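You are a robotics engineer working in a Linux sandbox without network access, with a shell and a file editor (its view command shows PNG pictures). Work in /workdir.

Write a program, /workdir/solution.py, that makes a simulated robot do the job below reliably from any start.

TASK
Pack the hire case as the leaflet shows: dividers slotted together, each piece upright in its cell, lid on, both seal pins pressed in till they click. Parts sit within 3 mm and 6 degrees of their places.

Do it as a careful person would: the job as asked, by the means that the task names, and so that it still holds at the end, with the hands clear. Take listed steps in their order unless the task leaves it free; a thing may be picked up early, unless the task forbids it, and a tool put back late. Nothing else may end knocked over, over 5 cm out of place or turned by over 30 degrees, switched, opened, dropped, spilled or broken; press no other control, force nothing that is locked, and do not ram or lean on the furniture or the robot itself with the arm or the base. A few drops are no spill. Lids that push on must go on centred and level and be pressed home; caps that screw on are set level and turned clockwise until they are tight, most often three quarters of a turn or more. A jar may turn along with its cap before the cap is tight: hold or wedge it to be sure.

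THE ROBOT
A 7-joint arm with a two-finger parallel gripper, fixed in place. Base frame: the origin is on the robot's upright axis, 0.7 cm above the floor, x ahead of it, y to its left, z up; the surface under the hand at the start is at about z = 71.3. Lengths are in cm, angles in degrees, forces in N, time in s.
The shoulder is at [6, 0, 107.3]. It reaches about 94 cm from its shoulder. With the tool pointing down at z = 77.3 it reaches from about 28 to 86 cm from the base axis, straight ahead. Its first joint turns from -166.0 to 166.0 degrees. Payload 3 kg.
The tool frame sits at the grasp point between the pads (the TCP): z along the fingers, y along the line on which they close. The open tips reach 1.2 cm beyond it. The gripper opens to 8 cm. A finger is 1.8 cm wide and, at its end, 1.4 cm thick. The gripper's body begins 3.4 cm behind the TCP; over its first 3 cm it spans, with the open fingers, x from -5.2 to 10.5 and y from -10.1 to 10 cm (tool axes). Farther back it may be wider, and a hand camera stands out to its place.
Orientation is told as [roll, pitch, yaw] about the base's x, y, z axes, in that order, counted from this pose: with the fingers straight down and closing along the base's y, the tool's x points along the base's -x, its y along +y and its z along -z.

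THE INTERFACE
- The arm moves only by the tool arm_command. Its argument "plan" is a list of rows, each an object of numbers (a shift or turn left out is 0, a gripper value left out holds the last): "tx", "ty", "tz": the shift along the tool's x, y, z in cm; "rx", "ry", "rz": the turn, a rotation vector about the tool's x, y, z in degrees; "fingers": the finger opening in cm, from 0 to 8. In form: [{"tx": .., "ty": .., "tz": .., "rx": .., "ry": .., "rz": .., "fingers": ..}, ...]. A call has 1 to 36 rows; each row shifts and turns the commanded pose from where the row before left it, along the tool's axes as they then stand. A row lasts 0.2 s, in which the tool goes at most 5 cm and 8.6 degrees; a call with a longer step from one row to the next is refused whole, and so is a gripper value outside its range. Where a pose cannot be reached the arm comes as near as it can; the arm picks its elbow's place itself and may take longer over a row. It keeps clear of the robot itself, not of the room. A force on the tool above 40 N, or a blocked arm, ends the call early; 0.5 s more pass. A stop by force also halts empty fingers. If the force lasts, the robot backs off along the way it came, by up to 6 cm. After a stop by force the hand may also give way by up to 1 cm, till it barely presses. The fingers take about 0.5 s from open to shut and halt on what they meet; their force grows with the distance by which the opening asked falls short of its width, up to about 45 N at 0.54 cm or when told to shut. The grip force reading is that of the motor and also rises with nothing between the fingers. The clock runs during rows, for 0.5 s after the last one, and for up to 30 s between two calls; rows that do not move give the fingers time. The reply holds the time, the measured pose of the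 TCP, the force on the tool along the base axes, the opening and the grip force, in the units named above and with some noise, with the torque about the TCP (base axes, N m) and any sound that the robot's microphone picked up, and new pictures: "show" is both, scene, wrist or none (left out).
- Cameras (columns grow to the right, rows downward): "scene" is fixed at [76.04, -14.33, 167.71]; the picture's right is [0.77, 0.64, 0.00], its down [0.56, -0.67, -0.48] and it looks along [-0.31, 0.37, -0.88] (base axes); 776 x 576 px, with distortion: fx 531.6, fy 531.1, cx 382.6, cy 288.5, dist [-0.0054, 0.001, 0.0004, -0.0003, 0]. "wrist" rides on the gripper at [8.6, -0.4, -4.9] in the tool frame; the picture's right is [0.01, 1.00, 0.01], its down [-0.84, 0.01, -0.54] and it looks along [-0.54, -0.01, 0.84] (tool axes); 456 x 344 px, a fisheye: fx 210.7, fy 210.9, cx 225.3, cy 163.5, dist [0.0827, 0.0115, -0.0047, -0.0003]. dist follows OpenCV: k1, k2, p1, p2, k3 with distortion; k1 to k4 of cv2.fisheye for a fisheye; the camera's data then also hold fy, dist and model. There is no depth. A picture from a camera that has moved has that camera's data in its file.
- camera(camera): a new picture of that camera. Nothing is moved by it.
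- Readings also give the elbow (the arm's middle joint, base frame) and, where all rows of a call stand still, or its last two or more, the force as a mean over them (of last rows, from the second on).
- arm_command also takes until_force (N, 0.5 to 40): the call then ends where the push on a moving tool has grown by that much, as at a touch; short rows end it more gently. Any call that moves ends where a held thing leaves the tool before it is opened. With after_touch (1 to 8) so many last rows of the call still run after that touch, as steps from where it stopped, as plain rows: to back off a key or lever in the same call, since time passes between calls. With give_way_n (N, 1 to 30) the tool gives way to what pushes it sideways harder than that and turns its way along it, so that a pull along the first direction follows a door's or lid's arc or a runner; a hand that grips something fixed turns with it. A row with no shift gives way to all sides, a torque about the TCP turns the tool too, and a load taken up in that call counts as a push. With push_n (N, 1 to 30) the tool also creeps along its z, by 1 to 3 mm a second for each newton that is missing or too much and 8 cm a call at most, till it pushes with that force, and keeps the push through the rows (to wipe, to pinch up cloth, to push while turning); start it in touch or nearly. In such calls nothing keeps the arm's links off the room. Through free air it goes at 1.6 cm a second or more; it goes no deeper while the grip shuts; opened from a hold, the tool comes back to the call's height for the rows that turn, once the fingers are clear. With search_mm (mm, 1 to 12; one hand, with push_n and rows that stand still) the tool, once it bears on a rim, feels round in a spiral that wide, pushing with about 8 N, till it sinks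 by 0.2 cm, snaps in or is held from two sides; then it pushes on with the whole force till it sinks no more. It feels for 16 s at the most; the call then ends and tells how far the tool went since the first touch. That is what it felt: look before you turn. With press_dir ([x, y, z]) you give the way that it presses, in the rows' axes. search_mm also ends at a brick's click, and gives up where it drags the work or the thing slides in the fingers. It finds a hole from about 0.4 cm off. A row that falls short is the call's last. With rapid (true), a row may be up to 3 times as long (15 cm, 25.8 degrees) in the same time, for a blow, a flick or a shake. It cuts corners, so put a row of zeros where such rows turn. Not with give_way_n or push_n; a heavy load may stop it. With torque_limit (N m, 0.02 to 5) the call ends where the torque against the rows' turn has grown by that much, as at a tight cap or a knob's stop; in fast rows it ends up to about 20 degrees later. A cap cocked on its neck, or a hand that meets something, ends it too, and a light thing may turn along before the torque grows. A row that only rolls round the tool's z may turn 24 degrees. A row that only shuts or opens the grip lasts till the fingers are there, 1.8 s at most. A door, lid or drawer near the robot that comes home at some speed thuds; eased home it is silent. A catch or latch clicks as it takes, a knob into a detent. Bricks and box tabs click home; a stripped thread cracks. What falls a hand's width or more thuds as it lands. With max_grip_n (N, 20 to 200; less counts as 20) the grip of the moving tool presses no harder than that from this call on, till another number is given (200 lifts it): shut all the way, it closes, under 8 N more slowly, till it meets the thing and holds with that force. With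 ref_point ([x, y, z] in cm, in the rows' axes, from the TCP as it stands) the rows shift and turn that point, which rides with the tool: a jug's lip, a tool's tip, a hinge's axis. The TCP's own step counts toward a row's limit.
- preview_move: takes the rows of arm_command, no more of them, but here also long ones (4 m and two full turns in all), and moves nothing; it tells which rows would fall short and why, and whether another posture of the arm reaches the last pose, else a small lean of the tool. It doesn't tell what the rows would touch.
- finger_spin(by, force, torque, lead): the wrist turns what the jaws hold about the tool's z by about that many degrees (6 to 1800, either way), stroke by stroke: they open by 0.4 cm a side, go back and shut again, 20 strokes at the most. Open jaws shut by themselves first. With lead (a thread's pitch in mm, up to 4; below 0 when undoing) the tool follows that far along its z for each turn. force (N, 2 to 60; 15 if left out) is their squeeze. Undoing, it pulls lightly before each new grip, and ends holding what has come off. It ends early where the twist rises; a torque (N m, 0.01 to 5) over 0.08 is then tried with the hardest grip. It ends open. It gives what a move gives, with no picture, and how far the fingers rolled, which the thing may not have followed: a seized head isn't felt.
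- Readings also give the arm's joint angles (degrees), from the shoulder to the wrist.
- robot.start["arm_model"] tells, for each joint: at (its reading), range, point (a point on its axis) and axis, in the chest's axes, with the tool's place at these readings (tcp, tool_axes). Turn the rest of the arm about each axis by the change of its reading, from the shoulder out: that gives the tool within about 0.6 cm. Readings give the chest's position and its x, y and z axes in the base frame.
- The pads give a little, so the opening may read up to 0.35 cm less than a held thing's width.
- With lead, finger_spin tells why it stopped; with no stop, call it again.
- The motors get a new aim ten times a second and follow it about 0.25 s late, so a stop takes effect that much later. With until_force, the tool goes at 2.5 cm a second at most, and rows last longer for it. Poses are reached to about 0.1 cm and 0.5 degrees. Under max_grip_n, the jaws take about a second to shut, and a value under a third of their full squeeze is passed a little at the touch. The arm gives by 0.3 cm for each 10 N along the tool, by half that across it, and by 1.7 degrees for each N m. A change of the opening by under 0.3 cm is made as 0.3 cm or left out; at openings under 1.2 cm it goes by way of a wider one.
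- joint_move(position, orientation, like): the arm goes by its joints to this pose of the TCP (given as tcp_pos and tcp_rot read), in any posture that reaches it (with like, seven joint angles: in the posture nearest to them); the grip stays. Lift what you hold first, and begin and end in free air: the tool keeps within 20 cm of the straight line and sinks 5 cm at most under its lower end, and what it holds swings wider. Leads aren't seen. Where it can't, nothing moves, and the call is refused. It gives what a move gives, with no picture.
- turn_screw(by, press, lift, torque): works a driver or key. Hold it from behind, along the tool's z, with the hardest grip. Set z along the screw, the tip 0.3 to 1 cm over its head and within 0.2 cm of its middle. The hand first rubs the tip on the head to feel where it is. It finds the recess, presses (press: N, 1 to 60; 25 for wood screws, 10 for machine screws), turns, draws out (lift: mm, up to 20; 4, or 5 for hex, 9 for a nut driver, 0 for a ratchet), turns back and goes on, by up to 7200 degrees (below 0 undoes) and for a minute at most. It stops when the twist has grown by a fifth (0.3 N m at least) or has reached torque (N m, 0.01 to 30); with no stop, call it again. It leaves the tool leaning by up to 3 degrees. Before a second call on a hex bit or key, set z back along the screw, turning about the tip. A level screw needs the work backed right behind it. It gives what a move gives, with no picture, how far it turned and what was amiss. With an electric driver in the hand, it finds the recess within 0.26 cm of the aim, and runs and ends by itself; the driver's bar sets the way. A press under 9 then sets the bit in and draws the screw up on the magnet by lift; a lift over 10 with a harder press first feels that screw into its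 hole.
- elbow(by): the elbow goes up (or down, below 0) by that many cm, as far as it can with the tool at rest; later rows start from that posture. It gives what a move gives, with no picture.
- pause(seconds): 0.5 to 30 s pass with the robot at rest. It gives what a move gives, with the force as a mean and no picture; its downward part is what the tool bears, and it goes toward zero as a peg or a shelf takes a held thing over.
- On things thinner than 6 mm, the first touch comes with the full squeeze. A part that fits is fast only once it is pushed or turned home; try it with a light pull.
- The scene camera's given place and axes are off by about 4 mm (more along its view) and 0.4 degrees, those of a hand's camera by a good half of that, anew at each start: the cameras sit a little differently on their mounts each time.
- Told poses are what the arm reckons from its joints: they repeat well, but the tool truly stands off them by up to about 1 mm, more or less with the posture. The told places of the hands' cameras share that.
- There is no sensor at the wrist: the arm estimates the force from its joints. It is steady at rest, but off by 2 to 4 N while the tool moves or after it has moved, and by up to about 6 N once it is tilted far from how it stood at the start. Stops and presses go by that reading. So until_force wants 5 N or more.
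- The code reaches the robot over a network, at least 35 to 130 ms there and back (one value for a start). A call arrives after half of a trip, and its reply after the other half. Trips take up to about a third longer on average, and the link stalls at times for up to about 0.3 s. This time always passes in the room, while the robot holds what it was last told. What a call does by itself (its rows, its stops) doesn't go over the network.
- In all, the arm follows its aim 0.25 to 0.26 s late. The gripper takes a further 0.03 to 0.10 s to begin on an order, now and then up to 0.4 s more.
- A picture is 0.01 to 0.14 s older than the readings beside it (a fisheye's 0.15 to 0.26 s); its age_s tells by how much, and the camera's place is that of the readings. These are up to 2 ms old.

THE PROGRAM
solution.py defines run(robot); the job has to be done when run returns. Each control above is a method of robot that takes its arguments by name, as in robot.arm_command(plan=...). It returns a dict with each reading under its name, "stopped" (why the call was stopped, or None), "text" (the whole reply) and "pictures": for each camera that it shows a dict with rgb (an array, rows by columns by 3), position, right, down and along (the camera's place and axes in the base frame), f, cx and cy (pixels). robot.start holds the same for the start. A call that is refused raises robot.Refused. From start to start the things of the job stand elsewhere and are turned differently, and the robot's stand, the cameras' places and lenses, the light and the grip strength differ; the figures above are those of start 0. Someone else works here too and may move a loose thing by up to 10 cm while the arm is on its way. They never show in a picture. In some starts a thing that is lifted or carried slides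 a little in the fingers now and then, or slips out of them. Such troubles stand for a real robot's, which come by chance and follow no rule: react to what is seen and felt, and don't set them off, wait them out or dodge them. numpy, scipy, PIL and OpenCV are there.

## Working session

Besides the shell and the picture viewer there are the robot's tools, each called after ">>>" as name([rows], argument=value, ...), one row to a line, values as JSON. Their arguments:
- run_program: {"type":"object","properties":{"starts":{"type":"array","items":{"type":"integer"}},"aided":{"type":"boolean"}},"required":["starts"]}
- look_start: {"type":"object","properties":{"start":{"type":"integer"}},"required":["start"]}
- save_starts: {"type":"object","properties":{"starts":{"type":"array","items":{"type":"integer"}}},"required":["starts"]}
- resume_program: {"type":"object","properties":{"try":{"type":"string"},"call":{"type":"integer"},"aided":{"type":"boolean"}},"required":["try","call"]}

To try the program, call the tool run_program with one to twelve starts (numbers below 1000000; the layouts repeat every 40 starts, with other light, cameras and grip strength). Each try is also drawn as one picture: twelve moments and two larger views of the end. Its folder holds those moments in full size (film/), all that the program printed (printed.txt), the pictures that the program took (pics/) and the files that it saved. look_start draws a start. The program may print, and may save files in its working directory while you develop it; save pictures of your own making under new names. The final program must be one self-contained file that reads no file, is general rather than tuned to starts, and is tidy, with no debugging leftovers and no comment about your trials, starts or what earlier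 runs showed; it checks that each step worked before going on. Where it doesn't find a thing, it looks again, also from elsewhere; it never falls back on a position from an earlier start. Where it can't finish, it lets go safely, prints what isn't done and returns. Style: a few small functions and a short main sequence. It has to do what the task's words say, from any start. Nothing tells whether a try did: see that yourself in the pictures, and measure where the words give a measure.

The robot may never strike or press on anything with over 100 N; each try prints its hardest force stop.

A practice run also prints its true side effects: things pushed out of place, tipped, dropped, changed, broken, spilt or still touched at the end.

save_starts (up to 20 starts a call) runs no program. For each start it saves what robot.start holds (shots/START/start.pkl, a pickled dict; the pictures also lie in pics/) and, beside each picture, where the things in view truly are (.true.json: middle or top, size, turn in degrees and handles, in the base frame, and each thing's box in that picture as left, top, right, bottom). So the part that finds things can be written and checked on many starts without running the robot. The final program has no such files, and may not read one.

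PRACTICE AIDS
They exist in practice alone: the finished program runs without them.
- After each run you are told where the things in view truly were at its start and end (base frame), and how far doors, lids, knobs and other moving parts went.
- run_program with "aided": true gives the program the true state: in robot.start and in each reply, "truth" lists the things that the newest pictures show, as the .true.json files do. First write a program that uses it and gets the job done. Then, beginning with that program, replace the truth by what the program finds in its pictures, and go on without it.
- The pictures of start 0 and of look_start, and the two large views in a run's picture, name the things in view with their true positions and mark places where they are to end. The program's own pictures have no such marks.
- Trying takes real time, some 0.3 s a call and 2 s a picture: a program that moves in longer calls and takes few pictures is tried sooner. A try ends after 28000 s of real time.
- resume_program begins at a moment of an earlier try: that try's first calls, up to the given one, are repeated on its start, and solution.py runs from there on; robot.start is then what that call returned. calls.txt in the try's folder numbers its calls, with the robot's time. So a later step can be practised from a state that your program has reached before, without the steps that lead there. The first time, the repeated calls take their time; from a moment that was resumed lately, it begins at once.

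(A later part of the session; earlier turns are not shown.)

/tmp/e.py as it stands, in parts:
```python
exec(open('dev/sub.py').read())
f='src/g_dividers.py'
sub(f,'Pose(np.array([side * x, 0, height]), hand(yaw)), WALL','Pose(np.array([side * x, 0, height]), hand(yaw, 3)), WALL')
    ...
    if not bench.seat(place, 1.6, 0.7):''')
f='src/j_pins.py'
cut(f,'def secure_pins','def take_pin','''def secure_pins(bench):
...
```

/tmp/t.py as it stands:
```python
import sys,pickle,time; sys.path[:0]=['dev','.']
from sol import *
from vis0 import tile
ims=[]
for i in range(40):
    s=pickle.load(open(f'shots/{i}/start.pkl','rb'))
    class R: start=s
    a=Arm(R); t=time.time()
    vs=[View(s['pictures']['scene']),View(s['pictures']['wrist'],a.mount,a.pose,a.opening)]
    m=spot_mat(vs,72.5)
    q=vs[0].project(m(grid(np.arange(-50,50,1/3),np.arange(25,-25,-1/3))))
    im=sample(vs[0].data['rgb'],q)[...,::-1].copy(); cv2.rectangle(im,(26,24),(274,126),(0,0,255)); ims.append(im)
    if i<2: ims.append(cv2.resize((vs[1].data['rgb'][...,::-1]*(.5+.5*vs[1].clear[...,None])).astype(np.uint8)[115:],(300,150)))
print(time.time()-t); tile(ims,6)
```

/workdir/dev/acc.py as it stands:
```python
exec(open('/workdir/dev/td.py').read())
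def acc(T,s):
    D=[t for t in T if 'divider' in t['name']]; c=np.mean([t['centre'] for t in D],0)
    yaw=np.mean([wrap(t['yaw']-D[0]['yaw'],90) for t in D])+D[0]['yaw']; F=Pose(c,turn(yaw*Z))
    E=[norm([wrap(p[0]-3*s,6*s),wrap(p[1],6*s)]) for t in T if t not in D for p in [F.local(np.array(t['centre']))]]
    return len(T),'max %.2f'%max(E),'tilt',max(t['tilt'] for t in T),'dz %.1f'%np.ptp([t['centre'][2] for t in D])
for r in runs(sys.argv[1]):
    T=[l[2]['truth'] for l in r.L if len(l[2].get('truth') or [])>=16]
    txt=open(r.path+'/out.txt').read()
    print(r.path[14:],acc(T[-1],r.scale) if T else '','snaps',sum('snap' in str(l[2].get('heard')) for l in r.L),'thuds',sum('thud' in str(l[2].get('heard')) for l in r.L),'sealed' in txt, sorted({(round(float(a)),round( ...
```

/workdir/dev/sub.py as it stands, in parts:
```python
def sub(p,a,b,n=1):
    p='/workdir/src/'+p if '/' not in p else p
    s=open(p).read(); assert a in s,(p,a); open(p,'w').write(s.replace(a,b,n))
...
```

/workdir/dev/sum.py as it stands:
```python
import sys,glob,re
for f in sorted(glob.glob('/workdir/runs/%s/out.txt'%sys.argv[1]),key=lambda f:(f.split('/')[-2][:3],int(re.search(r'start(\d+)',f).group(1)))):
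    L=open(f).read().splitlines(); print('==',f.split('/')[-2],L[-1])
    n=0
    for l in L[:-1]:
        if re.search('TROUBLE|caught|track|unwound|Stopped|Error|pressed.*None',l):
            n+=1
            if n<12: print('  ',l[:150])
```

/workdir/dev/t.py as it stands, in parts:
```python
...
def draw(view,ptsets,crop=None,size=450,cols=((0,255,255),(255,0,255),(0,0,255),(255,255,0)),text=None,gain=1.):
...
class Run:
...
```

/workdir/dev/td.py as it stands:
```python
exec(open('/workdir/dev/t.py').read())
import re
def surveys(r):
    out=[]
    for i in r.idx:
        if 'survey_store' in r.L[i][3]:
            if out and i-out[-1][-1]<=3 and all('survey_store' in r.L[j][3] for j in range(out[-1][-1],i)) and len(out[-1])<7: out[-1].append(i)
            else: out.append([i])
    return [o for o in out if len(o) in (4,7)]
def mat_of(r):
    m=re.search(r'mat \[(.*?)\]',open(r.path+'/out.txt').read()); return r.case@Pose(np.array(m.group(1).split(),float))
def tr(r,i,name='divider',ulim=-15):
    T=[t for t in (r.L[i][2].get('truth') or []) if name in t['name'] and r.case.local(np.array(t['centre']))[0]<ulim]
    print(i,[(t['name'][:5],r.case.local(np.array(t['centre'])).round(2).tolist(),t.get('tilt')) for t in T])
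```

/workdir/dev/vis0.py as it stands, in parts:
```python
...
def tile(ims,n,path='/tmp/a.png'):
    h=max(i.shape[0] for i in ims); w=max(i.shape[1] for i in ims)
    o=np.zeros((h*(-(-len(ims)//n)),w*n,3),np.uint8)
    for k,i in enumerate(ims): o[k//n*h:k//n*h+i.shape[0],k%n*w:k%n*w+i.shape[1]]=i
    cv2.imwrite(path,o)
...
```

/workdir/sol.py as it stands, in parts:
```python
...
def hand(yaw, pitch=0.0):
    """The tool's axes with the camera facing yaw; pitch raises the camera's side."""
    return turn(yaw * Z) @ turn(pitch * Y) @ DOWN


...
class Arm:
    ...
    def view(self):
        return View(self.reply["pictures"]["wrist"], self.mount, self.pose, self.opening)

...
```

```bash
cd /workdir && cat dev/sub.py; grep -c "hand(yaw, 3)" src/g_dividers.py; grep -c "def seat" src/e_bench.py; python3 - <<'E'
t=open('/tmp/e.py').read()
t="exec(open('dev/sub.py').read())\n"+t[t.index("f='src/j_pins.py'"):].replace("f='src/j_pins.py'","f='j_pins.py'")
exec(t)
E
dev/mk.sh dev/harness.py; sed -n '/^def secure_pins/,/^def take_pin/p;/^def bring_pin/,/^def pin_is_in/p' src/j_pins.py; grep -n "0.14, 0.16" src/h_cups.py; grep -n "seat(" src/i_lid.py; python3 -c "import sol"
```

```text
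def sub(p,a,b,n=1):
    p='/workdir/src/'+p if '/' not in p else p
    s=open(p).read(); assert a in s,(p,a); open(p,'w').write(s.replace(a,b,n))
def cut(p,a,b,new):
    """replaces from a up to (not including) b; b None = the end"""
    p='/workdir/src/'+p; s=open(p).read(); i=s.index(a); j=len(s) if b is None else s.index(b,i+1); open(p,'w').write(s[:i]+new+s[j:])
1
1
def secure_pins(bench):
    """Moves the pins that a jolt may roll off the mat's edge, and those that the packed case would shut off."""
    level = lying(bench.scale * Z, 0)
    for pin in list(bench.pins):
        if abs(past_mat(pin([0, 0, 0.5]), bench.mat, bench.scale)) < 0.7 or bench.case.local(pin.p)[1] > RIM[1]:
            survey_store(bench)
            with suppress(Trouble):
                pick_pin(bench, bench.choose(moving_grasps(pin, bench.scale), 0.6, -0.5))
                bench.pins.append(bench.put_aside([slant_grasp(level, bench.scale), replace(bench.held, frame=level)]))
            bench.let_go()


def take_pin(bench, count):
def bring_pin(bench, side):
    """Stands a pin in the hole of a tab, with the hand leaning away from the case."""
    take_pin(bench, 2 if side < 0 else 1)
    seats = [(bench.at(side * HOLE_X, 0, TAB_TOP + 1, 90 - 90 * side + by), abs(by) / 30) for by in range(-60, 61, 15)]
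    put = bench.choose([replace(bench.held, frame=seat, slack=0, cost=cost) for seat, cost in seats], 0.3)
    bench.go(put.pose.shifted(8 * Z))
    if not bench.seat(put.frame.shifted(-bench.scale * Z), SHANK_LENGTH + 0.3, 1.45):
        raise Trouble("the pin doesn't go into its hole")
    bench.release(2)


def pin_is_in(bench, side):
153:    for tolerance in (0.14, 0.16, 0.19, 0.23, 0.28):
41:    if not bench.seat(place, 1.6, 0.7):
```

>>> run_program(starts=[49,77,94,55,56,57,58,60,65,66,68,69], aided=true)

```text
start 49: the program ran to its end; ended at 1466 s after 580 calls; force stops 0; side effects: none; picture: runs/033_start49/film.png
truly, at the start (base frame, cm): long divider middle [25.8, 57.1, 73.7], turned 139.0 degrees; long divider middle [27.5, 59.0, 73.7], turned 139.0 degrees; short divider middle [19.2, 51.5, 73.7], turned -29.0 degrees; short divider middle [22.4, 53.2, 73.7], turned 139.0 degrees; short divider middle [23.3, 56.7, 73.7], turned 136.0 degrees; shot glass middle [67.1, 14.7, 74.8], turned -169.0 degrees; shot glass middle [80.5, 24.1, 74.8], turned 109.0 degrees; shot glass middle [61.0, 10.8, 74.5], turned 131.0 degrees; shot glass middle [66.7, 55.4, 74.5], turned 122.0 degrees; votive glass middle [71.7, 9.2, 74.7], turned 46.0 degrees; votive glass middle [73.9, 37.7, 74.7], turned 61.0 degrees; votive glass middle [54.7, 16.4, 74.4], turned 41.0 degrees; votive glass middle [71.4, 24.3, 74.7], turned 158.0 degrees; sauce pot middle [53.5, 27.9, 74.6], turned 167.0 degrees; sauce pot middle [45.2, 35.9, 74.6], turned -49.0 degrees; sauce pot middle [85.5, 15.4, 74.0], turned -51.0 degrees
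truly, at the end (base frame, cm): long divider middle [54.1, 43.8, 74.1], turned 139.0 degrees; long divider middle [58.0, 48.3, 74.1], turned 139.0 degrees; short divider middle [56.1, 46.1, 74.1], turned -131.0 degrees; short divider middle [60.5, 42.2, 74.1], turned 49.0 degrees; short divider middle [51.7, 50.0, 74.1], turned 48.0 degrees; shot glass middle [49.9, 43.6, 75.2], turned -164.0 degrees; shot glass middle [57.8, 52.3, 75.2], turned 143.0 degrees; shot glass middle [62.2, 48.4, 75.2], turned 161.0 degrees; shot glass middle [54.4, 39.7, 75.2], turned 22.0 degrees; votive glass middle [58.3, 44.1, 75.1], turned 50.0 degrees; votive glass middle [49.4, 51.8, 75.1], turned 80.0 degrees; votive glass middle [62.8, 40.1, 75.1], turned 60.0 degrees; votive glass middle [53.8, 47.9, 75.1], turned -168.0 degrees; sauce pot middle [53.3, 56.2, 75.0], turned -174.0 degrees; sauce pot middle [66.6, 44.6, 75.0], turned -45.0 degrees; sauce pot middle [58.8, 35.6, 75.0], turned -2.0 degrees
cpu 56 calls 581 pics 166

start 77: the program ran to its end; ended at 1396 s after 559 calls; force stops 0; side effects: none; picture: runs/033_start77/film.png
truly, at the start (base frame, cm): long divider middle [24.6, 52.3, 73.9], turned -45.0 degrees; long divider middle [26.4, 54.1, 73.9], turned 135.0 degrees; short divider middle [17.0, 47.9, 73.9], turned 132.0 degrees; short divider middle [21.1, 48.8, 73.9], turned 135.0 degrees; short divider middle [22.9, 50.6, 73.9], turned 134.0 degrees; shot glass middle [41.9, 19.8, 74.6], turned -120.0 degrees; shot glass middle [65.5, 6.6, 74.9], turned -162.0 degrees; shot glass middle [80.1, 6.5, 74.3], turned 10.0 degrees; shot glass middle [82.0, 30.1, 74.6], turned -99.0 degrees; votive glass middle [67.3, 24.9,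 74.8], turned 0.0 degrees; votive glass middle [57.0, 3.5, 74.2], turned -152.0 degrees; votive glass middle [70.3, 17.0, 74.8], turned 154.0 degrees; votive glass middle [90.5, 21.6, 74.2], turned -134.0 degrees; sauce pot middle [53.7, 13.7, 74.7], turned -119.0 degrees; sauce pot middle [71.1, -2.3, 74.2], turned 49.0 degrees; sauce pot middle [76.4, 13.2, 74.7], turned 166.0 degrees
truly, at the end (base frame, cm): long divider middle [51.1, 37.3, 74.2], turned -45.0 degrees; long divider middle [55.1, 41.3, 74.2], turned 135.0 degrees; short divider middle [53.1, 39.3, 74.2], turned 45.0 degrees; short divider middle [49.1, 43.4, 74.2], turned 45.0 degrees; short divider middle [57.2, 35.2, 74.2], turned 45.0 degrees; shot glass middle [55.2, 45.4, 75.3], turned -105.0 degrees; shot glass middle [59.2, 41.4, 75.3], turned -116.0 degrees; shot glass middle [47.0, 37.2, 75.3], turned 24.0 degrees; shot glass middle [51.0, 33.2, 75.3], turned -145.0 degrees; votive glass middle [51.0, 41.4, 75.2], turned 15.0 degrees; votive glass middle [47.0, 45.4, 75.2], turned -113.0 degrees; votive glass middle [55.1, 37.3, 75.2], turned -131.0 degrees; votive glass middle [59.2, 33.2, 75.2], turned 91.0 degrees; sauce pot middle [63.2, 37.2, 75.1], turned -90.0 degrees; sauce pot middle [43.0, 41.3, 75.1], turned 94.0 degrees; sauce pot middle [55.0, 29.1, 75.1], turned -157.0 degrees
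cpu 56 calls 560 pics 170

start 94: the program ran to its end; ended at 1388 s after 554 calls; force stops 1, the hardest at 40 N; side effects: none; picture: runs/033_start94/film.png
truly, at the start (base frame, cm): long divider middle [24.4, 43.7, 73.6], turned 130.0 degrees; long divider middle [27.1, 45.9, 73.6], turned 131.0 degrees; short divider middle [19.4, 39.3, 73.6], turned 131.0 degrees; short divider middle [22.0, 40.0, 73.6], turned 131.0 degrees; short divider middle [23.2, 42.6, 73.6], turned 131.0 degrees; shot glass middle [47.6, 14.8, 74.6], turned 76.0 degrees; shot glass middle [73.2, 18.8, 74.6], turned 20.0 degrees; shot glass middle [62.7, 12.2, 74.6], turned -101.0 degrees; shot glass middle [84.3, 14.8, 74.3], turned -23.0 degrees; votive glass middle [49.0, -0.5, 74.3], turned 110.0 degrees; votive glass middle [58.4, 0.3, 74.5], turned 148.0 degrees; votive glass middle [46.6, 7.4, 74.5], turned -2.0 degrees; votive glass middle [73.0, 27.7, 74.3], turned 129.0 degrees; sauce pot middle [59.6, -9.1, 74.5], turned -180.0 degrees; sauce pot middle [81.3, -0.1, 74.2], turned -64.0 degrees; sauce pot middle [73.1, 5.3, 74.5], turned -67.0 degrees
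truly, at the end (base frame, cm): long divider middle [50.9, 26.9, 74.0], turned 131.0 degrees; long divider middle [55.4, 30.8, 74.0], turned 131.0 degrees; short divider middle [53.1, 28.9, 74.0], turned 41.0 degrees; short divider middle [57.0, 24.4, 74.0], turned 41.0 degrees; short divider middle [49.3, 33.3, 74.0], turned 41.0 degrees; shot glass middle [46.8, 27.3, 75.0], turned 102.0 degrees; shot glass middle [55.7, 34.9, 75.0], turned 46.0 degrees; shot glass middle [59.5, 30.4, 75.0], turned -75.0 degrees; shot glass middle [50.7, 22.7, 75.0], turned 18.0 degrees; votive glass middle [51.3, 31.0, 74.9], turned 151.0 degrees; votive glass middle [47.5, 35.6, 74.9], turned -171.0 degrees; votive glass middle [55.1, 26.7, 74.9], turned 24.0 degrees; votive glass middle [58.8, 22.2, 74.9], turned 140.0 degrees; sauce pot middle [63.3, 26.0, 74.8], turned -124.0 degrees; sauce pot middle [42.9, 31.6, 74.8], turned 38.0 degrees; sauce pot middle [51.8, 39.4, 74.8], turned -27.0 degrees
cpu 60 calls 555 pics 165

start 55: the program ran to its end; ended at 1560 s after 640 calls; force stops 0; side effects: none; picture: runs/033_start55/film.png
truly, at the start (base frame, cm): long divider middle [3.5, 57.1, 75.2], turned 138.0 degrees; long divider middle [5.3, 59.1, 75.2], turned 138.0 degrees; short divider middle [-1.8, 51.1, 75.2], turned 138.0 degrees; short divider middle [0.0, 53.1, 75.2], turned 138.0 degrees; short divider middle [1.8, 55.1, 75.2], turned -42.0 degrees; shot glass middle [62.8, 20.8, 76.3], turned -31.0 degrees; shot glass middle [58.4, 11.3, 76.3], turned 125.0 degrees; shot glass middle [51.9, 18.6, 76.3], turned -135.0 degrees; shot glass middle [42.0, 58.3, 76.0], turned 176.0 degrees; votive glass middle [29.5, 22.0, 76.2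], turned 155.0 degrees; votive glass middle [46.4, 24.1, 76.2], turned -72.0 degrees; votive glass middle [35.6, 16.8, 76.2], turned 130.0 degrees; votive glass middle [48.2, 4.2, 76.2], turned -38.0 degrees; sauce pot middle [44.0, 10.6, 76.1], turned -140.0 degrees; sauce pot middle [70.4, 21.6, 75.9], turned -143.0 degrees; sauce pot middle [64.8, 34.8, 76.1], turned -116.0 degrees
truly, at the end (base frame, cm): long divider middle [36.7, 47.4, 75.6], turned 138.0 degrees; long divider middle [32.6, 42.8, 75.6], turned 138.0 degrees; short divider middle [39.3, 41.0, 75.6], turned 48.0 degrees; short divider middle [30.1, 49.2, 75.6], turned 48.0 degrees; short divider middle [34.6, 45.1, 75.6], turned -132.0 degrees; shot glass middle [41.1, 47.6, 76.7], turned 2.0 degrees; shot glass middle [36.5, 51.6, 76.7], turned 159.0 degrees; shot glass middle [28.2, 42.5, 76.7], turned -102.0 degrees; shot glass middle [32.7, 38.5, 76.7], turned 180.0 degrees; votive glass middle [27.7, 51.2, 76.6], turned 158.0 degrees; votive glass middle [36.9, 43.0, 76.6], turned -68.0 degrees; votive glass middle [32.3, 47.1, 76.6], turned 149.0 degrees; votive glass middle [41.5, 38.9, 76.6], turned -20.0 degrees; sauce pot middle [31.9, 55.8, 76.5], turned -107.0 degrees; sauce pot middle [37.4, 34.2, 76.5], turned -8.0 degrees; sauce pot middle [45.6, 43.4, 76.5], turned -101.0 degrees
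cpu 70 calls 641 pics 203

start 56: the program ran to its end; ended at 1306 s after 527 calls; force stops 0; side effects: none; picture: runs/033_start56/film.png
truly, at the start (base frame, cm): long divider middle [23.2, 48.5, 74.9], turned 131.0 degrees; long divider middle [25.3, 49.3, 74.9], turned 134.0 degrees; short divider middle [17.4, 41.9, 74.9], turned -48.0 degrees; short divider middle [19.4, 45.2, 74.9], turned 131.0 degrees; short divider middle [21.3, 46.8, 74.9], turned 131.0 degrees; shot glass middle [76.7, 1.9, 75.6], turned -175.0 degrees; shot glass middle [34.5, 18.4, 75.6], turned -178.0 degrees; shot glass middle [50.5, -0.4, 75.6], turned -40.0 degrees; shot glass middle [74.0, 18.3, 75.9], turned -83.0 degrees; votive glass middle [66.8, -2.2, 75.8], turned 14.0 degrees; votive glass middle [52.8, 10.6, 75.8], turned 3.0 degrees; votive glass middle [65.0, 3.1, 75.8], turned 33.0 degrees; votive glass middle [65.5, 20.0, 75.8], turned -173.0 degrees; sauce pot middle [83.8, 5.6, 75.2], turned -111.0 degrees; sauce pot middle [58.3, -9.2, 75.2], turned -66.0 degrees; sauce pot middle [86.9, 13.1, 75.5], turned -48.0 degrees
truly, at the end (base frame, cm): long divider middle [48.9, 31.4, 75.2], turned 131.0 degrees; long divider middle [53.3, 35.2, 75.2], turned 131.0 degrees; short divider middle [51.1, 33.4, 75.2], turned -139.0 degrees; short divider middle [47.3, 37.7, 75.2], turned 40.0 degrees; short divider middle [54.9, 28.9, 75.2], turned 41.0 degrees; shot glass middle [44.8, 31.7, 76.3], turned -134.0 degrees; shot glass middle [48.5, 27.2, 76.3], turned -166.0 degrees; shot glass middle [57.5, 34.9, 76.3], turned 1.0 degrees; shot glass middle [53.6, 39.3, 76.3], turned -57.0 degrees; votive glass middle [52.9, 31.2,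 76.2], turned 55.0 degrees; votive glass middle [45.3, 40.0, 76.2], turned 28.0 degrees; votive glass middle [49.2, 35.5, 76.2], turned 44.0 degrees; votive glass middle [56.7, 26.6, 76.2], turned 167.0 degrees; sauce pot middle [61.2, 30.5, 76.1], turned -73.0 degrees; sauce pot middle [41.0, 36.1, 76.1], turned -12.0 degrees; sauce pot middle [52.4, 22.8, 76.1], turned 79.0 degrees
cpu 54 calls 528 pics 152

start 57: the program ran to its end; ended at 1422 s after 565 calls; force stops 0; side effects: none; picture: runs/033_start57/film.png
truly, at the start (base frame, cm): long divider middle [27.9, 56.6, 75.4], turned 132.0 degrees; long divider middle [29.9, 59.7, 75.4], turned -50.0 degrees; short divider middle [21.9, 52.8, 75.4], turned 131.0 degrees; short divider middle [23.9, 54.5, 75.4], turned 131.0 degrees; short divider middle [25.9, 56.3, 75.4], turned 131.0 degrees; shot glass middle [84.9, 21.3, 76.5], turned -55.0 degrees; shot glass middle [66.5, 11.5, 76.5], turned 28.0 degrees; shot glass middle [77.0, 41.3, 76.3], turned -70.0 degrees; shot glass middle [77.8, 34.7, 76.5], turned -56.0 degrees; votive glass middle [66.1, 21.9, 76.4], turned 31.0 degrees; votive glass middle [73.7, 19.3, 76.4], turned -27.0 degrees; votive glass middle [49.6, 20.8, 76.4], turned -30.0 degrees; votive glass middle [59.5, 17.9, 76.4], turned -145.0 degrees; sauce pot middle [68.1, -4.5, 76.0], turned -137.0 degrees; sauce pot middle [71.0, 2.8, 76.3], turned -58.0 degrees; sauce pot middle [76.7, 7.1, 76.3], turned 136.0 degrees
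truly, at the end (base frame, cm): long divider middle [59.5, 44.2, 75.8], turned 131.0 degrees; long divider middle [55.0, 40.2, 75.8], turned -49.0 degrees; short divider middle [57.3, 42.2, 75.8], turned 41.0 degrees; short divider middle [53.3, 46.8, 75.8], turned 41.0 degrees; short divider middle [61.3, 37.6, 75.8], turned 42.0 degrees; shot glass middle [50.6, 40.5, 76.9], turned -28.0 degrees; shot glass middle [59.9, 48.5, 76.9], turned 55.0 degrees; shot glass middle [54.6, 35.9, 76.9], turned -149.0 degrees; shot glass middle [63.9, 43.9, 76.9], turned -44.0 degrees; votive glass middle [63.3, 35.3, 76.8], turned 57.0 degrees; votive glass middle [59.2, 40.0, 76.8], turned 30.0 degrees; votive glass middle [55.2, 44.6, 76.8], turned -24.0 degrees; votive glass middle [51.2, 49.2, 76.8], turned -117.0 degrees; sauce pot middle [58.7, 31.3, 76.7], turned -26.0 degrees; sauce pot middle [55.9, 53.1, 76.7], turned -23.0 degrees; sauce pot middle [67.9, 39.3, 76.7], turned 177.0 degrees
cpu 54 calls 566 pics 187

start 58: the program ran to its end; ended at 1586 s after 621 calls; force stops 0; side effects: none; picture: runs/033_start58/film.png
truly, at the start (base frame, cm): long divider middle [42.3, 25.4, 74.1], turned 91.0 degrees; long divider middle [44.8, 25.5, 74.1], turned 91.0 degrees; short divider middle [34.6, 25.2, 74.1], turned -89.0 degrees; short divider middle [37.2, 25.3, 74.1], turned -95.0 degrees; short divider middle [39.6, 24.4, 74.1], turned 84.0 degrees; shot glass middle [41.9, -35.7, 75.2], turned 18.0 degrees; shot glass middle [57.1, -33.2, 75.2], turned 144.0 degrees; shot glass middle [69.7, -42.6, 74.9], turned 164.0 degrees; shot glass middle [39.9, -8.7, 75.2], turned 125.0 degrees; votive glass middle [57.5, -24.9,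 75.1], turned 108.0 degrees; votive glass middle [32.8, -9.3, 74.9], turned 177.0 degrees; votive glass middle [35.1, -46.6, 74.5], turned -160.0 degrees; votive glass middle [69.4, -35.3, 74.8], turned 32.0 degrees; sauce pot middle [33.4, -24.9, 74.8], turned 46.0 degrees; sauce pot middle [45.5, -24.6, 75.0], turned 47.0 degrees; sauce pot middle [37.9, 8.5, 75.0], turned 84.0 degrees
truly, at the end (base frame, cm): long divider middle [57.0, -4.1, 74.5], turned 91.0 degrees; long divider middle [51.2, -4.3, 74.5], turned 91.0 degrees; short divider middle [54.1, -4.2, 74.5], turned -179.0 degrees; short divider middle [54.0, 1.7, 74.5], turned -179.0 degrees; short divider middle [54.2, -10.1, 74.5], turned 1.0 degrees; shot glass middle [59.9, -1.1, 75.5], turned 66.0 degrees; shot glass middle [48.2, -1.3, 75.5], turned -157.0 degrees; shot glass middle [48.2, -7.2, 75.5], turned -165.0 degrees; shot glass middle [60.1, -7.0, 75.5], turned 142.0 degrees; votive glass middle [54.1, -1.2, 75.5], turned 124.0 degrees; votive glass middle [54.1, -12.9, 75.5], turned -142.0 degrees; votive glass middle [53.9, 4.6, 75.5], turned -100.0 degrees; votive glass middle [54.1, -7.1, 75.5], turned 32.0 degrees; sauce pot middle [60.0, -12.9, 75.4], turned 86.0 degrees; sauce pot middle [48.0, 4.5, 75.4], turned 78.0 degrees; sauce pot middle [59.8, 4.8, 75.4], turned 70.0 degrees
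cpu 72 calls 622 pics 205

start 60: the program ran to its end; ended at 1304 s after 520 calls; force stops 0; side effects: none; picture: runs/033_start60/film.png
truly, at the start (base frame, cm): long divider middle [19.5, 50.1, 73.9], turned 132.0 degrees; long divider middle [21.4, 51.8, 73.9], turned 132.0 degrees; short divider middle [13.8, 45.1, 73.9], turned 132.0 degrees; short divider middle [15.7, 46.7, 73.9], turned 132.0 degrees; short divider middle [19.6, 47.1, 73.9], turned 134.0 degrees; shot glass middle [68.0, 34.7, 74.4], turned 17.0 degrees; shot glass middle [42.8, 6.9, 74.7], turned 15.0 degrees; shot glass middle [75.5, 3.3, 74.4], turned 99.0 degrees; shot glass middle [65.9, -5.4, 74.4], turned 35.0 degrees; votive glass middle [37.1, 14.2, 74.6], turned 169.0 degrees; votive glass middle [78.5, 22.8, 74.6], turned -161.0 degrees; votive glass middle [62.7, 11.7, 74.9], turned -172.0 degrees; votive glass middle [60.1, -10.1, 74.3], turned 40.0 degrees; sauce pot middle [82.8, 13.1, 74.6], turned 52.0 degrees; sauce pot middle [53.7, -4.6, 74.5], turned 20.0 degrees; sauce pot middle [42.2, 17.9, 74.8], turned -93.0 degrees
truly, at the end (base frame, cm): long divider middle [46.0, 33.4, 74.3], turned 132.0 degrees; long divider middle [50.4, 37.3, 74.3], turned 131.0 degrees; short divider middle [44.3, 39.7, 74.3], turned 42.0 degrees; short divider middle [52.1, 30.9, 74.3], turned 42.0 degrees; short divider middle [48.1, 35.4, 74.3], turned 42.0 degrees; shot glass middle [50.6, 41.3, 75.4], turned 27.0 degrees; shot glass middle [41.9, 33.6, 75.4], turned 42.0 degrees; shot glass middle [54.5, 37.0, 75.4], turned 141.0 degrees; shot glass middle [45.7, 29.2, 75.4], turned 46.0 degrees; votive glass middle [46.3, 37.5, 75.3], turned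 -179.0 degrees; votive glass middle [54.1, 28.7, 75.3], turned -135.0 degrees; votive glass middle [42.3, 41.9, 75.3], turned -145.0 degrees; votive glass middle [50.2, 33.2, 75.3], turned 110.0 degrees; sauce pot middle [49.7, 24.8, 75.2], turned 139.0 degrees; sauce pot middle [38.0, 38.0, 75.2], turned 64.0 degrees; sauce pot middle [58.4, 32.7, 75.2], turned -78.0 degrees
cpu 51 calls 521 pics 159

start 65: the program ran to its end; ended at 1429 s after 548 calls; force stops 0; side effects: none; picture: runs/033_start65/film.png
truly, at the start (base frame, cm): long divider middle [27.9, 50.0, 74.7], turned 129.0 degrees; long divider middle [30.0, 51.7, 74.7], turned 129.0 degrees; short divider middle [20.9, 43.9, 74.7], turned 125.0 degrees; short divider middle [23.8, 46.7, 74.7], turned 129.0 degrees; short divider middle [25.9, 48.4, 74.7], turned 129.0 degrees; shot glass middle [62.3, 9.2, 75.7], turned -14.0 degrees; shot glass middle [64.5, -7.5, 75.7], turned -69.0 degrees; shot glass middle [49.9, 14.8, 75.7], turned 155.0 degrees; shot glass middle [41.6, 20.4, 75.7], turned -24.0 degrees; votive glass middle [80.7, -1.3, 75.4], turned -59.0 degrees; votive glass middle [72.3, 13.4, 75.6], turned 104.0 degrees; votive glass middle [79.4, 28.0, 75.4], turned -1.0 degrees; votive glass middle [87.5, 6.8, 75.6], turned 149.0 degrees; sauce pot middle [76.9, 4.7, 75.5], turned 46.0 degrees; sauce pot middle [73.9, -7.4, 75.2], turned -21.0 degrees; sauce pot middle [56.6, 3.6, 75.5], turned 169.0 degrees
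truly, at the end (base frame, cm): long divider middle [58.9, 35.0, 75.0], turned 129.0 degrees; long divider middle [54.2, 31.2, 75.0], turned 129.0 degrees; short divider middle [56.5, 33.1, 75.0], turned 38.0 degrees; short divider middle [52.7, 37.9, 75.0], turned 39.0 degrees; short divider middle [60.4, 28.4, 75.0], turned 39.0 degrees; shot glass middle [49.9, 31.6, 76.1], turned 10.0 degrees; shot glass middle [53.7, 26.9, 76.1], turned -30.0 degrees; shot glass middle [63.3, 34.5, 76.1], turned 179.0 degrees; shot glass middle [59.4, 39.3, 76.1], turned -15.0 degrees; votive glass middle [54.6, 35.5, 76.0], turned -46.0 degrees; votive glass middle [50.9, 40.3, 76.0], turned 158.0 degrees; votive glass middle [58.5, 30.7, 76.0], turned 22.0 degrees; votive glass middle [62.3, 26.0, 76.0], turned 172.0 degrees; sauce pot middle [55.8, 44.0, 75.9], turned 85.0 degrees; sauce pot middle [46.0, 36.4, 75.9], turned 16.0 degrees; sauce pot middle [67.2, 29.8, 75.9], turned -152.0 degrees
cpu 56 calls 549 pics 181

start 66: the program ran to its end; ended at 28 s after 9 calls; force stops 0; side effects: none; picture: runs/033_start66/film.png
truly, at the start (base frame, cm): long divider middle [17.3, 41.5, 75.6], turned -43.0 degrees; long divider middle [19.2, 43.5, 75.6], turned 137.0 degrees; short divider middle [11.8, 35.6, 75.6], turned 137.0 degrees; short divider middle [13.6, 37.6, 75.6], turned 142.0 degrees; short divider middle [15.5, 39.6, 75.6], turned 137.0 degrees; shot glass middle [44.7, 3.0, 76.7], turned 123.0 degrees; shot glass middle [59.0, -0.1, 76.7], turned -126.0 degrees; shot glass middle [48.0, -3.3, 76.4], turned 137.0 degrees; shot glass middle [68.9, -4.7, 76.7], turned -82.0 degrees; votive glass middle [28.0, 18.4, 76.6],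 turned -110.0 degrees; votive glass middle [65.3, 14.9, 76.6], turned 99.0 degrees; votive glass middle [64.4, -13.2, 76.6], turned -30.0 degrees; votive glass middle [70.2, 28.5, 76.3], turned 105.0 degrees; sauce pot middle [76.1, 19.9, 76.5], turned -60.0 degrees; sauce pot middle [42.8, 14.3, 76.5], turned -170.0 degrees; sauce pot middle [62.7, 7.6, 76.5], turned -116.0 degrees
truly, at the end (base frame, cm): long divider middle [17.3, 41.5, 75.6], turned -43.0 degrees; long divider middle [19.2, 43.5, 75.6], turned 137.0 degrees; short divider middle [11.8, 35.6, 75.6], turned 137.0 degrees; short divider middle [13.6, 37.6, 75.6], turned 142.0 degrees; short divider middle [15.5, 39.6, 75.6], turned 137.0 degrees; shot glass middle [44.7, 3.0, 76.7], turned 123.0 degrees; shot glass middle [59.0, -0.1, 76.7], turned -126.0 degrees; shot glass middle [48.0, -3.3, 76.4], turned 137.0 degrees; shot glass middle [68.9, -4.7, 76.7], turned -82.0 degrees; votive glass middle [28.0, 18.4, 76.6], turned -110.0 degrees; votive glass middle [65.3, 14.9, 76.6], turned 99.0 degrees; votive glass middle [64.4, -13.2, 76.6], turned -30.0 degrees; votive glass middle [70.2, 28.5, 76.3], turned 105.0 degrees; sauce pot middle [76.1, 19.9, 76.5], turned -60.0 degrees; sauce pot middle [42.8, 14.3, 76.5], turned -170.0 degrees; sauce pot middle [62.7, 7.6, 76.5], turned -116.0 degrees
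Traceback (most recent call last):
  File "solution.py", line 2151, in run
    _run(_Spy(robot))
    ~~~~^^^^^^^^^^^^^
  File "solution.py", line 2123, in run
    bench.let_go(); bench.look_at(bench.case([0, 0, 4]), 30)  #D
                                  ~~~~~~~~~~^^^^^^^^^^^
TypeError: 'NoneType' object is not callable

cpu 1 calls 10 pics 10

start 68: the program ran to its end; ended at 1528 s after 593 calls; force stops 0; side effects: none; picture: runs/033_start68/film.png
truly, at the start (base frame, cm): long divider middle [12.5, 52.1, 75.1], turned 136.0 degrees; long divider middle [14.3, 54.0, 75.1], turned 136.0 degrees; short divider middle [7.1, 46.5, 75.1], turned 136.0 degrees; short divider middle [8.9, 48.4, 75.1], turned 136.0 degrees; short divider middle [11.9, 49.2, 75.1], turned 135.0 degrees; shot glass middle [44.2, 14.9, 76.2], turned 131.0 degrees; shot glass middle [59.7, 13.0, 76.2], turned -74.0 degrees; shot glass middle [68.1, 28.0, 76.2], turned 118.0 degrees; shot glass middle [36.7, 23.7, 76.2], turned 142.0 degrees; votive glass middle [60.9, 19.6, 76.1], turned 124.0 degrees; votive glass middle [71.4, 21.0, 76.1], turned -177.0 degrees; votive glass middle [47.4, 2.5, 75.8], turned -48.0 degrees; votive glass middle [80.0, 17.2, 75.5], turned -104.0 degrees; sauce pot middle [62.6, 4.4, 76.0], turned 21.0 degrees; sauce pot middle [52.3, 10.2, 76.0], turned -55.0 degrees; sauce pot middle [69.9, 7.8, 75.7], turned 42.0 degrees
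truly, at the end (base frame, cm): long divider middle [40.2, 37.2, 75.5], turned 136.0 degrees; long divider middle [44.3, 41.5, 75.5], turned 136.0 degrees; short divider middle [38.0, 43.5, 75.5], turned 46.0 degrees; short divider middle [46.5, 35.2, 75.5], turned 46.0 degrees; short divider middle [42.3, 39.3, 75.5], turned 46.0 degrees; shot glass middle [36.0, 37.0, 76.5], turned 162.0 degrees; shot glass middle [44.3, 45.7, 76.5], turned -43.0 degrees; shot glass middle [48.7, 41.5, 76.5], turned 134.0 degrees; shot glass middle [40.2, 32.9, 76.5], turned 143.0 degrees; votive glass middle [44.4, 37.2, 76.5], turned 114.0 degrees; votive glass middle [35.8, 45.6, 76.5], turned -57.0 degrees; votive glass middle [40.1, 41.4, 76.5], turned -2.0 degrees; votive glass middle [48.6, 33.1, 76.5], turned -81.0 degrees; sauce pot middle [31.7, 41.2, 76.4], turned 68.0 degrees; sauce pot middle [40.0, 49.9, 76.4], turned -20.0 degrees; sauce pot middle [44.7, 28.7, 76.4], turned 133.0 degrees
cpu 62 calls 594 pics 188

start 69: the program ran to its end; ended at 1485 s after 553 calls; force stops 0; side effects: none; picture: runs/033_start69/film.png
truly, at the start (base frame, cm): long divider middle [25.7, 48.7, 74.3], turned 131.0 degrees; long divider middle [27.7, 50.5, 74.3], turned 131.0 degrees; short divider middle [19.7, 41.8, 74.3], turned 127.0 degrees; short divider middle [21.8, 45.3, 74.3], turned 131.0 degrees; short divider middle [21.6, 48.5, 74.3], turned 132.0 degrees; shot glass middle [73.4, 17.5, 75.4], turned 145.0 degrees; shot glass middle [74.9, -4.5, 75.1], turned -33.0 degrees; shot glass middle [43.8, 11.7, 75.2], turned 18.0 degrees; shot glass middle [82.8, 23.1, 75.1], turned 63.0 degrees; votive glass middle [55.2, 1.3, 75.3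], turned 129.0 degrees; votive glass middle [72.6, 33.9, 75.0], turned 32.0 degrees; votive glass middle [68.1, -10.7, 74.7], turned -44.0 degrees; votive glass middle [53.1, 10.5, 75.3], turned 72.0 degrees; sauce pot middle [59.7, -7.3, 74.9], turned 166.0 degrees; sauce pot middle [73.4, 1.3, 75.2], turned 65.0 degrees; sauce pot middle [83.1, 3.7, 75.0], turned -115.0 degrees
truly, at the end (base frame, cm): long divider middle [56.8, 35.4, 74.7], turned 131.0 degrees; long divider middle [52.3, 31.5, 74.7], turned 131.0 degrees; short divider middle [54.6, 33.5, 74.7], turned 41.0 degrees; short divider middle [50.7, 38.0, 74.7], turned 41.0 degrees; short divider middle [58.6, 29.0, 74.7], turned 41.0 degrees; shot glass middle [57.2, 39.6, 75.7], turned 171.0 degrees; shot glass middle [48.1, 31.7, 75.7], turned 83.0 degrees; shot glass middle [61.2, 35.1, 75.7], turned 44.0 degrees; shot glass middle [52.1, 27.1, 75.7], turned 104.0 degrees; votive glass middle [48.7, 40.3, 75.6], turned 170.0 degrees; votive glass middle [56.7, 31.1, 75.6], turned 44.0 degrees; votive glass middle [60.5, 26.6, 75.6], turned 13.0 degrees; votive glass middle [52.6, 35.7, 75.6], turned 99.0 degrees; sauce pot middle [65.1, 30.5, 75.6], turned -137.0 degrees; sauce pot middle [53.1, 44.1, 75.6], turned 108.0 degrees; sauce pot middle [56.1, 22.7, 75.6], turned -27.0 degrees
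cpu 57 calls 554 pics 194
```

```bash
cd /workdir && python3 dev/acc.py '033_*'; python3 dev/sum.py '033_*' | cut -c1-130 | grep -v "track \[\|unwound"; cat runs/033_start66/out.txt | head -3; cat src/b_case.py
```

```text
033_start49 (16, 'max 0.21', 'tilt', 0, 'dz 0.0') snaps 2 thuds 0 True [(-10, -19), (1, -21)]
033_start55 (16, 'max 0.14', 'tilt', 0, 'dz 0.0') snaps 2 thuds 1 True [(5, -21), (7, -17)]
033_start56 (16, 'max 0.15', 'tilt', 0, 'dz 0.0') snaps 2 thuds 0 True [(-10, -14), (12, -13)]
033_start57 (16, 'max 0.14', 'tilt', 0, 'dz 0.0') snaps 1 thuds 0 False [(-5, -21), (21, 4)]
033_start58 (16, 'max 0.18', 'tilt', 0, 'dz 0.0') snaps 2 thuds 1 True [(-8, 14), (-2, -12)]
033_start60 (16, 'max 0.15', 'tilt', 0, 'dz 0.0') snaps 2 thuds 0 True [(21, -10), (23, -14)]
033_start65 (16, 'max 0.25', 'tilt', 0, 'dz 0.0') snaps 2 thuds 0 True [(2, 12), (17, -7)]
== 033_start49 cpu 56 calls 581 pics 166
== 033_start55 cpu 70 calls 641 pics 203
   [77]   caught [0.26 0.06 3.86]
   [78]   caught [0.23 0.04 3.68]
   [95]   caught [0.23 0.01 3.69]
   [96]   caught [0.23 0.02 3.69]
   [106] TROUBLE the divider doesn't go in
   [503] TROUBLE stopped in row 4: the held thing left the tool; the commanded pose is now the measured one
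   [562] TROUBLE stopped in row 12: the held thing left the tool; the commanded pose is now the measured one
== 033_start56 cpu 54 calls 528 pics 152
== 033_start57 cpu 54 calls 566 pics 187
   [466] TROUBLE stopped in row 3: the held thing left the tool; the commanded pose is now the measured one
   [526] TROUBLE a part is caught
   [534] TROUBLE something is in the hand's way
   [543] TROUBLE something is in the hand's way
   [551] TROUBLE something is in the hand's way
== 033_start58 cpu 72 calls 622 pics 205
   [528] TROUBLE stopped in row 7: the held thing left the tool; the commanded pose is now the measured one
   [564] TROUBLE stopped in row 5: the held thing left the tool; the commanded pose is now the measured one
== 033_start60 cpu 51 calls 521 pics 159
   [147]   caught [ 0.09 -0.03  3.84]
== 033_start65 cpu 56 calls 549 pics 181
   [474] TROUBLE a pose is out of reach
== 033_start66 cpu 1 calls 10 pics 10
   [9] Stopped because the case isn't to be seen. Not done: finding the parts, dividers, pieces, lid, seal pins.
   TypeError: 'NoneType' object is not callable
== 033_start68 cpu 62 calls 594 pics 188
   [194] TROUBLE stopped in row 6: the held thing left the tool; the commanded pose is now the measured one
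   [556] TROUBLE stopped in row 14: the held thing left the tool; the commanded pose is now the measured one
== 033_start69 cpu 57 calls 554 pics 194
== 033_start77 cpu 56 calls 560 pics 170
== 033_start94 cpu 60 calls 555 pics 165
   [183]   caught [0.18 0.1  3.55]
   [392]   track again [-0.04  0.02  0.  ] -0.12 0.86
   [433]   track again [0.02 0.07 0.  ] -0.16 0.83
   [506] TROUBLE stopped in row 7: the force on the tool passed its limit at 40 N (the readings are from after the stop); the comm
[9] case [48.95 27.48 73.71] 0.9689406366289065 0.28870292887029286 [-0.03  0.03  0.18  0.09  0.21  0.43] leaflet [ 3.64 25.92 -2.31]
[9] Stopped because the case isn't to be seen. Not done: finding the parts, dividers, pieces, lid, seal pins.
Traceback (most recent call last):


# ---------------------------------------------------------------- finding the mat and the case


def plan_view(views, points, feature):
    """A feature of the colours at the points, averaged over the views that show them."""
    total, weight = 0.0, 0.0
    for view in views:
        pixels = view.project(points)
        shown = view.shows(pixels)
        if shown.any():
            values = feature(sample(cv2.blur(view.colour, (3, 3)), pixels), shown)
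            total, weight = total + values * shown, weight + shown
    return np.float32(total / np.maximum(weight, 1) + np.zeros(points.shape[:-1]))


def greenness(colours, shown):
    """1 on the mat and -1 on the grey things around it."""
    green = colours @ GREEN
    grey, full = np.percentile(green[shown], [40, 96])
    return np.clip(4 * (green - grey) / max(full - grey, 0.05) - 2, -1, 1)


def match_shape(image, points, shape, reach, yaws):
    """Slides and turns the weights shape(x, y) over a plan view: the best score and pose."""
    step = norm(points[0, 1] - points[0, 0])
    offsets = np.arange(-int(reach / step), int(reach / step) + 1) * step
    best = (-np.inf, None)
    for yaw in yaws:
        x, y, _ = np.moveaxis(grid(offsets, offsets) @ turn(yaw * Z), -1, 0)
        weights = np.float32(shape(x, y))
        scores = cv2.filter2D(image, -1, weights / np.abs(weights).sum(), borderType=cv2.BORDER_CONSTANT)
        at = np.unravel_index(scores.argmax(), scores.shape)
        if scores[at] > best[0]:
            best = (scores[at], Pose(points[at], turn(yaw * Z)))
    return best


def outside(x, y, half):
    """How far points lie outside a rectangle round the origin; below 0 within it."""
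    dx, dy = np.abs(x) - half[0], np.abs(y) - half[1]
    return np.hypot(np.maximum(dx, 0), np.maximum(dy, 0)) + np.minimum(np.maximum(dx, dy), 0)


def facing_away(pose):
    """The pose or its half turn, whichever has its y pointing away from the robot."""
    return pose if pose.R[:, 1] @ (pose.p - SHOULDER) > 0 else pose.nudged([0, 0, 0, 0, 0, 180])


def spot_mat(views, height):
    """The rough pose of the green mat, or None."""
    def shape(x, y):
        out = outside(x, y, MAT_SIZE / 2)
        return np.where(out < 0, 0.3 + 0.7 * (out > -5), -1.0 * (out < 6))

    points = grid(np.arange(-35, 115.0), np.arange(-85, 110.0), height)
    score, pose = match_shape(plan_view(views, points, greenness), points, shape, 54, range(0, 180, 3))
    return facing_away(pose) if score > 0.15 else None


def spot_case(views, near):
    """The rough pose of the case, which stands out from the mat, within 15 cm of a pose."""
    def shape(x, y):
        out = np.minimum(outside(x, y, LEDGE), outside(x, y, LUG))
        return np.where(out < 0, -0.4 - 0.6 * (out > -2.5), 1.0 * (out < 2.5))

    points = near.p + grid(*[np.arange(-30, 30, 0.4)] * 2, LEDGE[2])
    image = plan_view(views, points, greenness)
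    pose = match_shape(image, points, shape, 20, near.yaw + np.arange(-40, 40, 1.5))[1]
    return pose.shifted(-LEDGE[2] * Z)


def lug_edges(height):
    x, y, _ = LUG
    return both_ends(edges_along([[x - 2.4, -y, height], [x, -y, height], [x, y, height], [x - 2.4, y, height]], 0.4))


def hole_edges(radius, height):
    return both_ends(edges_along(ring(radius, height) + HOLE_X * X, 0.16))


def case_model(scale):
    rim = edges_along(rectangle(*RIM - [WALL / 2, WALL / 2, 0]), 0.7)
    lugs, holes = lug_edges(LUG[2]), hole_edges(HOLE_RADIUS, LUG[2])

    def model(view, pose):
        body = [pose(scale * rectangle(*RIM))]
        return [(scale * rim, stripe(LIGHT, WALL)),
                (unhidden(view, pose, scale * lugs, body), more(LIGHT + BLUE / 2)),
                (unhidden(view, pose, scale * holes, body), more(-LIGHT))]
    return model


def fit_mat(views, pose, scale):
    edges = edges_along(rectangle(*scale * MAT_SIZE / 2, 0), 1.5)
    return refine(views, pose, lambda *_: [(edges, more(GREEN))], (4, 2, 0, 0, 0, 3), (30, 15, 6, 3)).pose


LEAFLET_SIZE, LEAFLET_SLOPE = (42.0, 31.0), 58.0


def find_leaflet(views, mat):
    """The sloping plane behind the mat on which the print is the same in all pictures."""
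    marks = [np.tanh(3 * cv2.morphologyEx(view.colour @ LIGHT, cv2.MORPH_BLACKHAT, np.ones((9, 9)))) for view in views]
    prints = [cv2.GaussianBlur(mark, (0, 0), 2) - cv2.GaussianBlur(mark, (0, 0), 7) for mark in marks]
    xs = np.arange(-45, 45.0)

    def agreement(y, yaw):
        plane = mat.nudged([0, y, -MAT_THICKNESS, 0, 0, yaw]).nudged([0, 0, 0, LEAFLET_SLOPE, 0, 0])
        pixels = [view.project(plane(grid(xs, np.arange(5, 31.0)))) for view in views]
        values = np.array([sample(ink, at) * view.shows(at) for view, ink, at in zip(views, prints, pixels)])
        alike = np.mean(values.sum(0) ** 2 - np.sum(values ** 2, 0), 0)
        alike = ndimage.uniform_filter1d(alike, int(LEAFLET_SIZE[0]), mode="constant")
        return alike.max(), y, yaw, plane.nudged([xs[alike.argmax()], 0, 0, 0, 0, 0])

    _, y, yaw, _ = max(agreement(y, yaw) for y in np.arange(17, 42, 1.2) for yaw in range(-32, 33, 4))
    return max(agreement(y + dy, yaw + by) for dy in (-1, -0.5, 0, 0.5, 1) for by in (-3, -1.5, 0, 1.5, 3))[-1]Traceback (most recent call last):
  File "/workdir/dev/acc.py", line 10, in <module>
    print(r.path[14:],acc(T[-1],r.scale) if T else '','snaps',sum('snap' in str(l[2].get('heard')) for l in r.L),'thuds',sum('thud' in str(l[2].get('heard')) for l in r.L),'sealed' in txt, sorted({(round(float(a)),round(float(b))) for a,b,c in re.findall(r'\] pin \[ *(\S+) +(\S+).* (\S+)\n',txt[:txt.find('floor')]) if float(c)>.58}))
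                                ^^^^^^^
AttributeError: 'Run' object has no attribute 'scale'
```

```bash
cd /workdir && cat > /tmp/a.py <<'E'
exec(open('/workdir/dev/td.py').read())
r=Run('033_start66')
ims=[cv2.resize(draw(r.view(1,'scene'),[],None,600),(600,450))]+[cv2.resize(draw(r.view(i),[],None,600,text=i),(600,450)) for i in (2,5,6)]
tile(ims,2)
E
python3 /tmp/a.py
```

```text
(no output)
```

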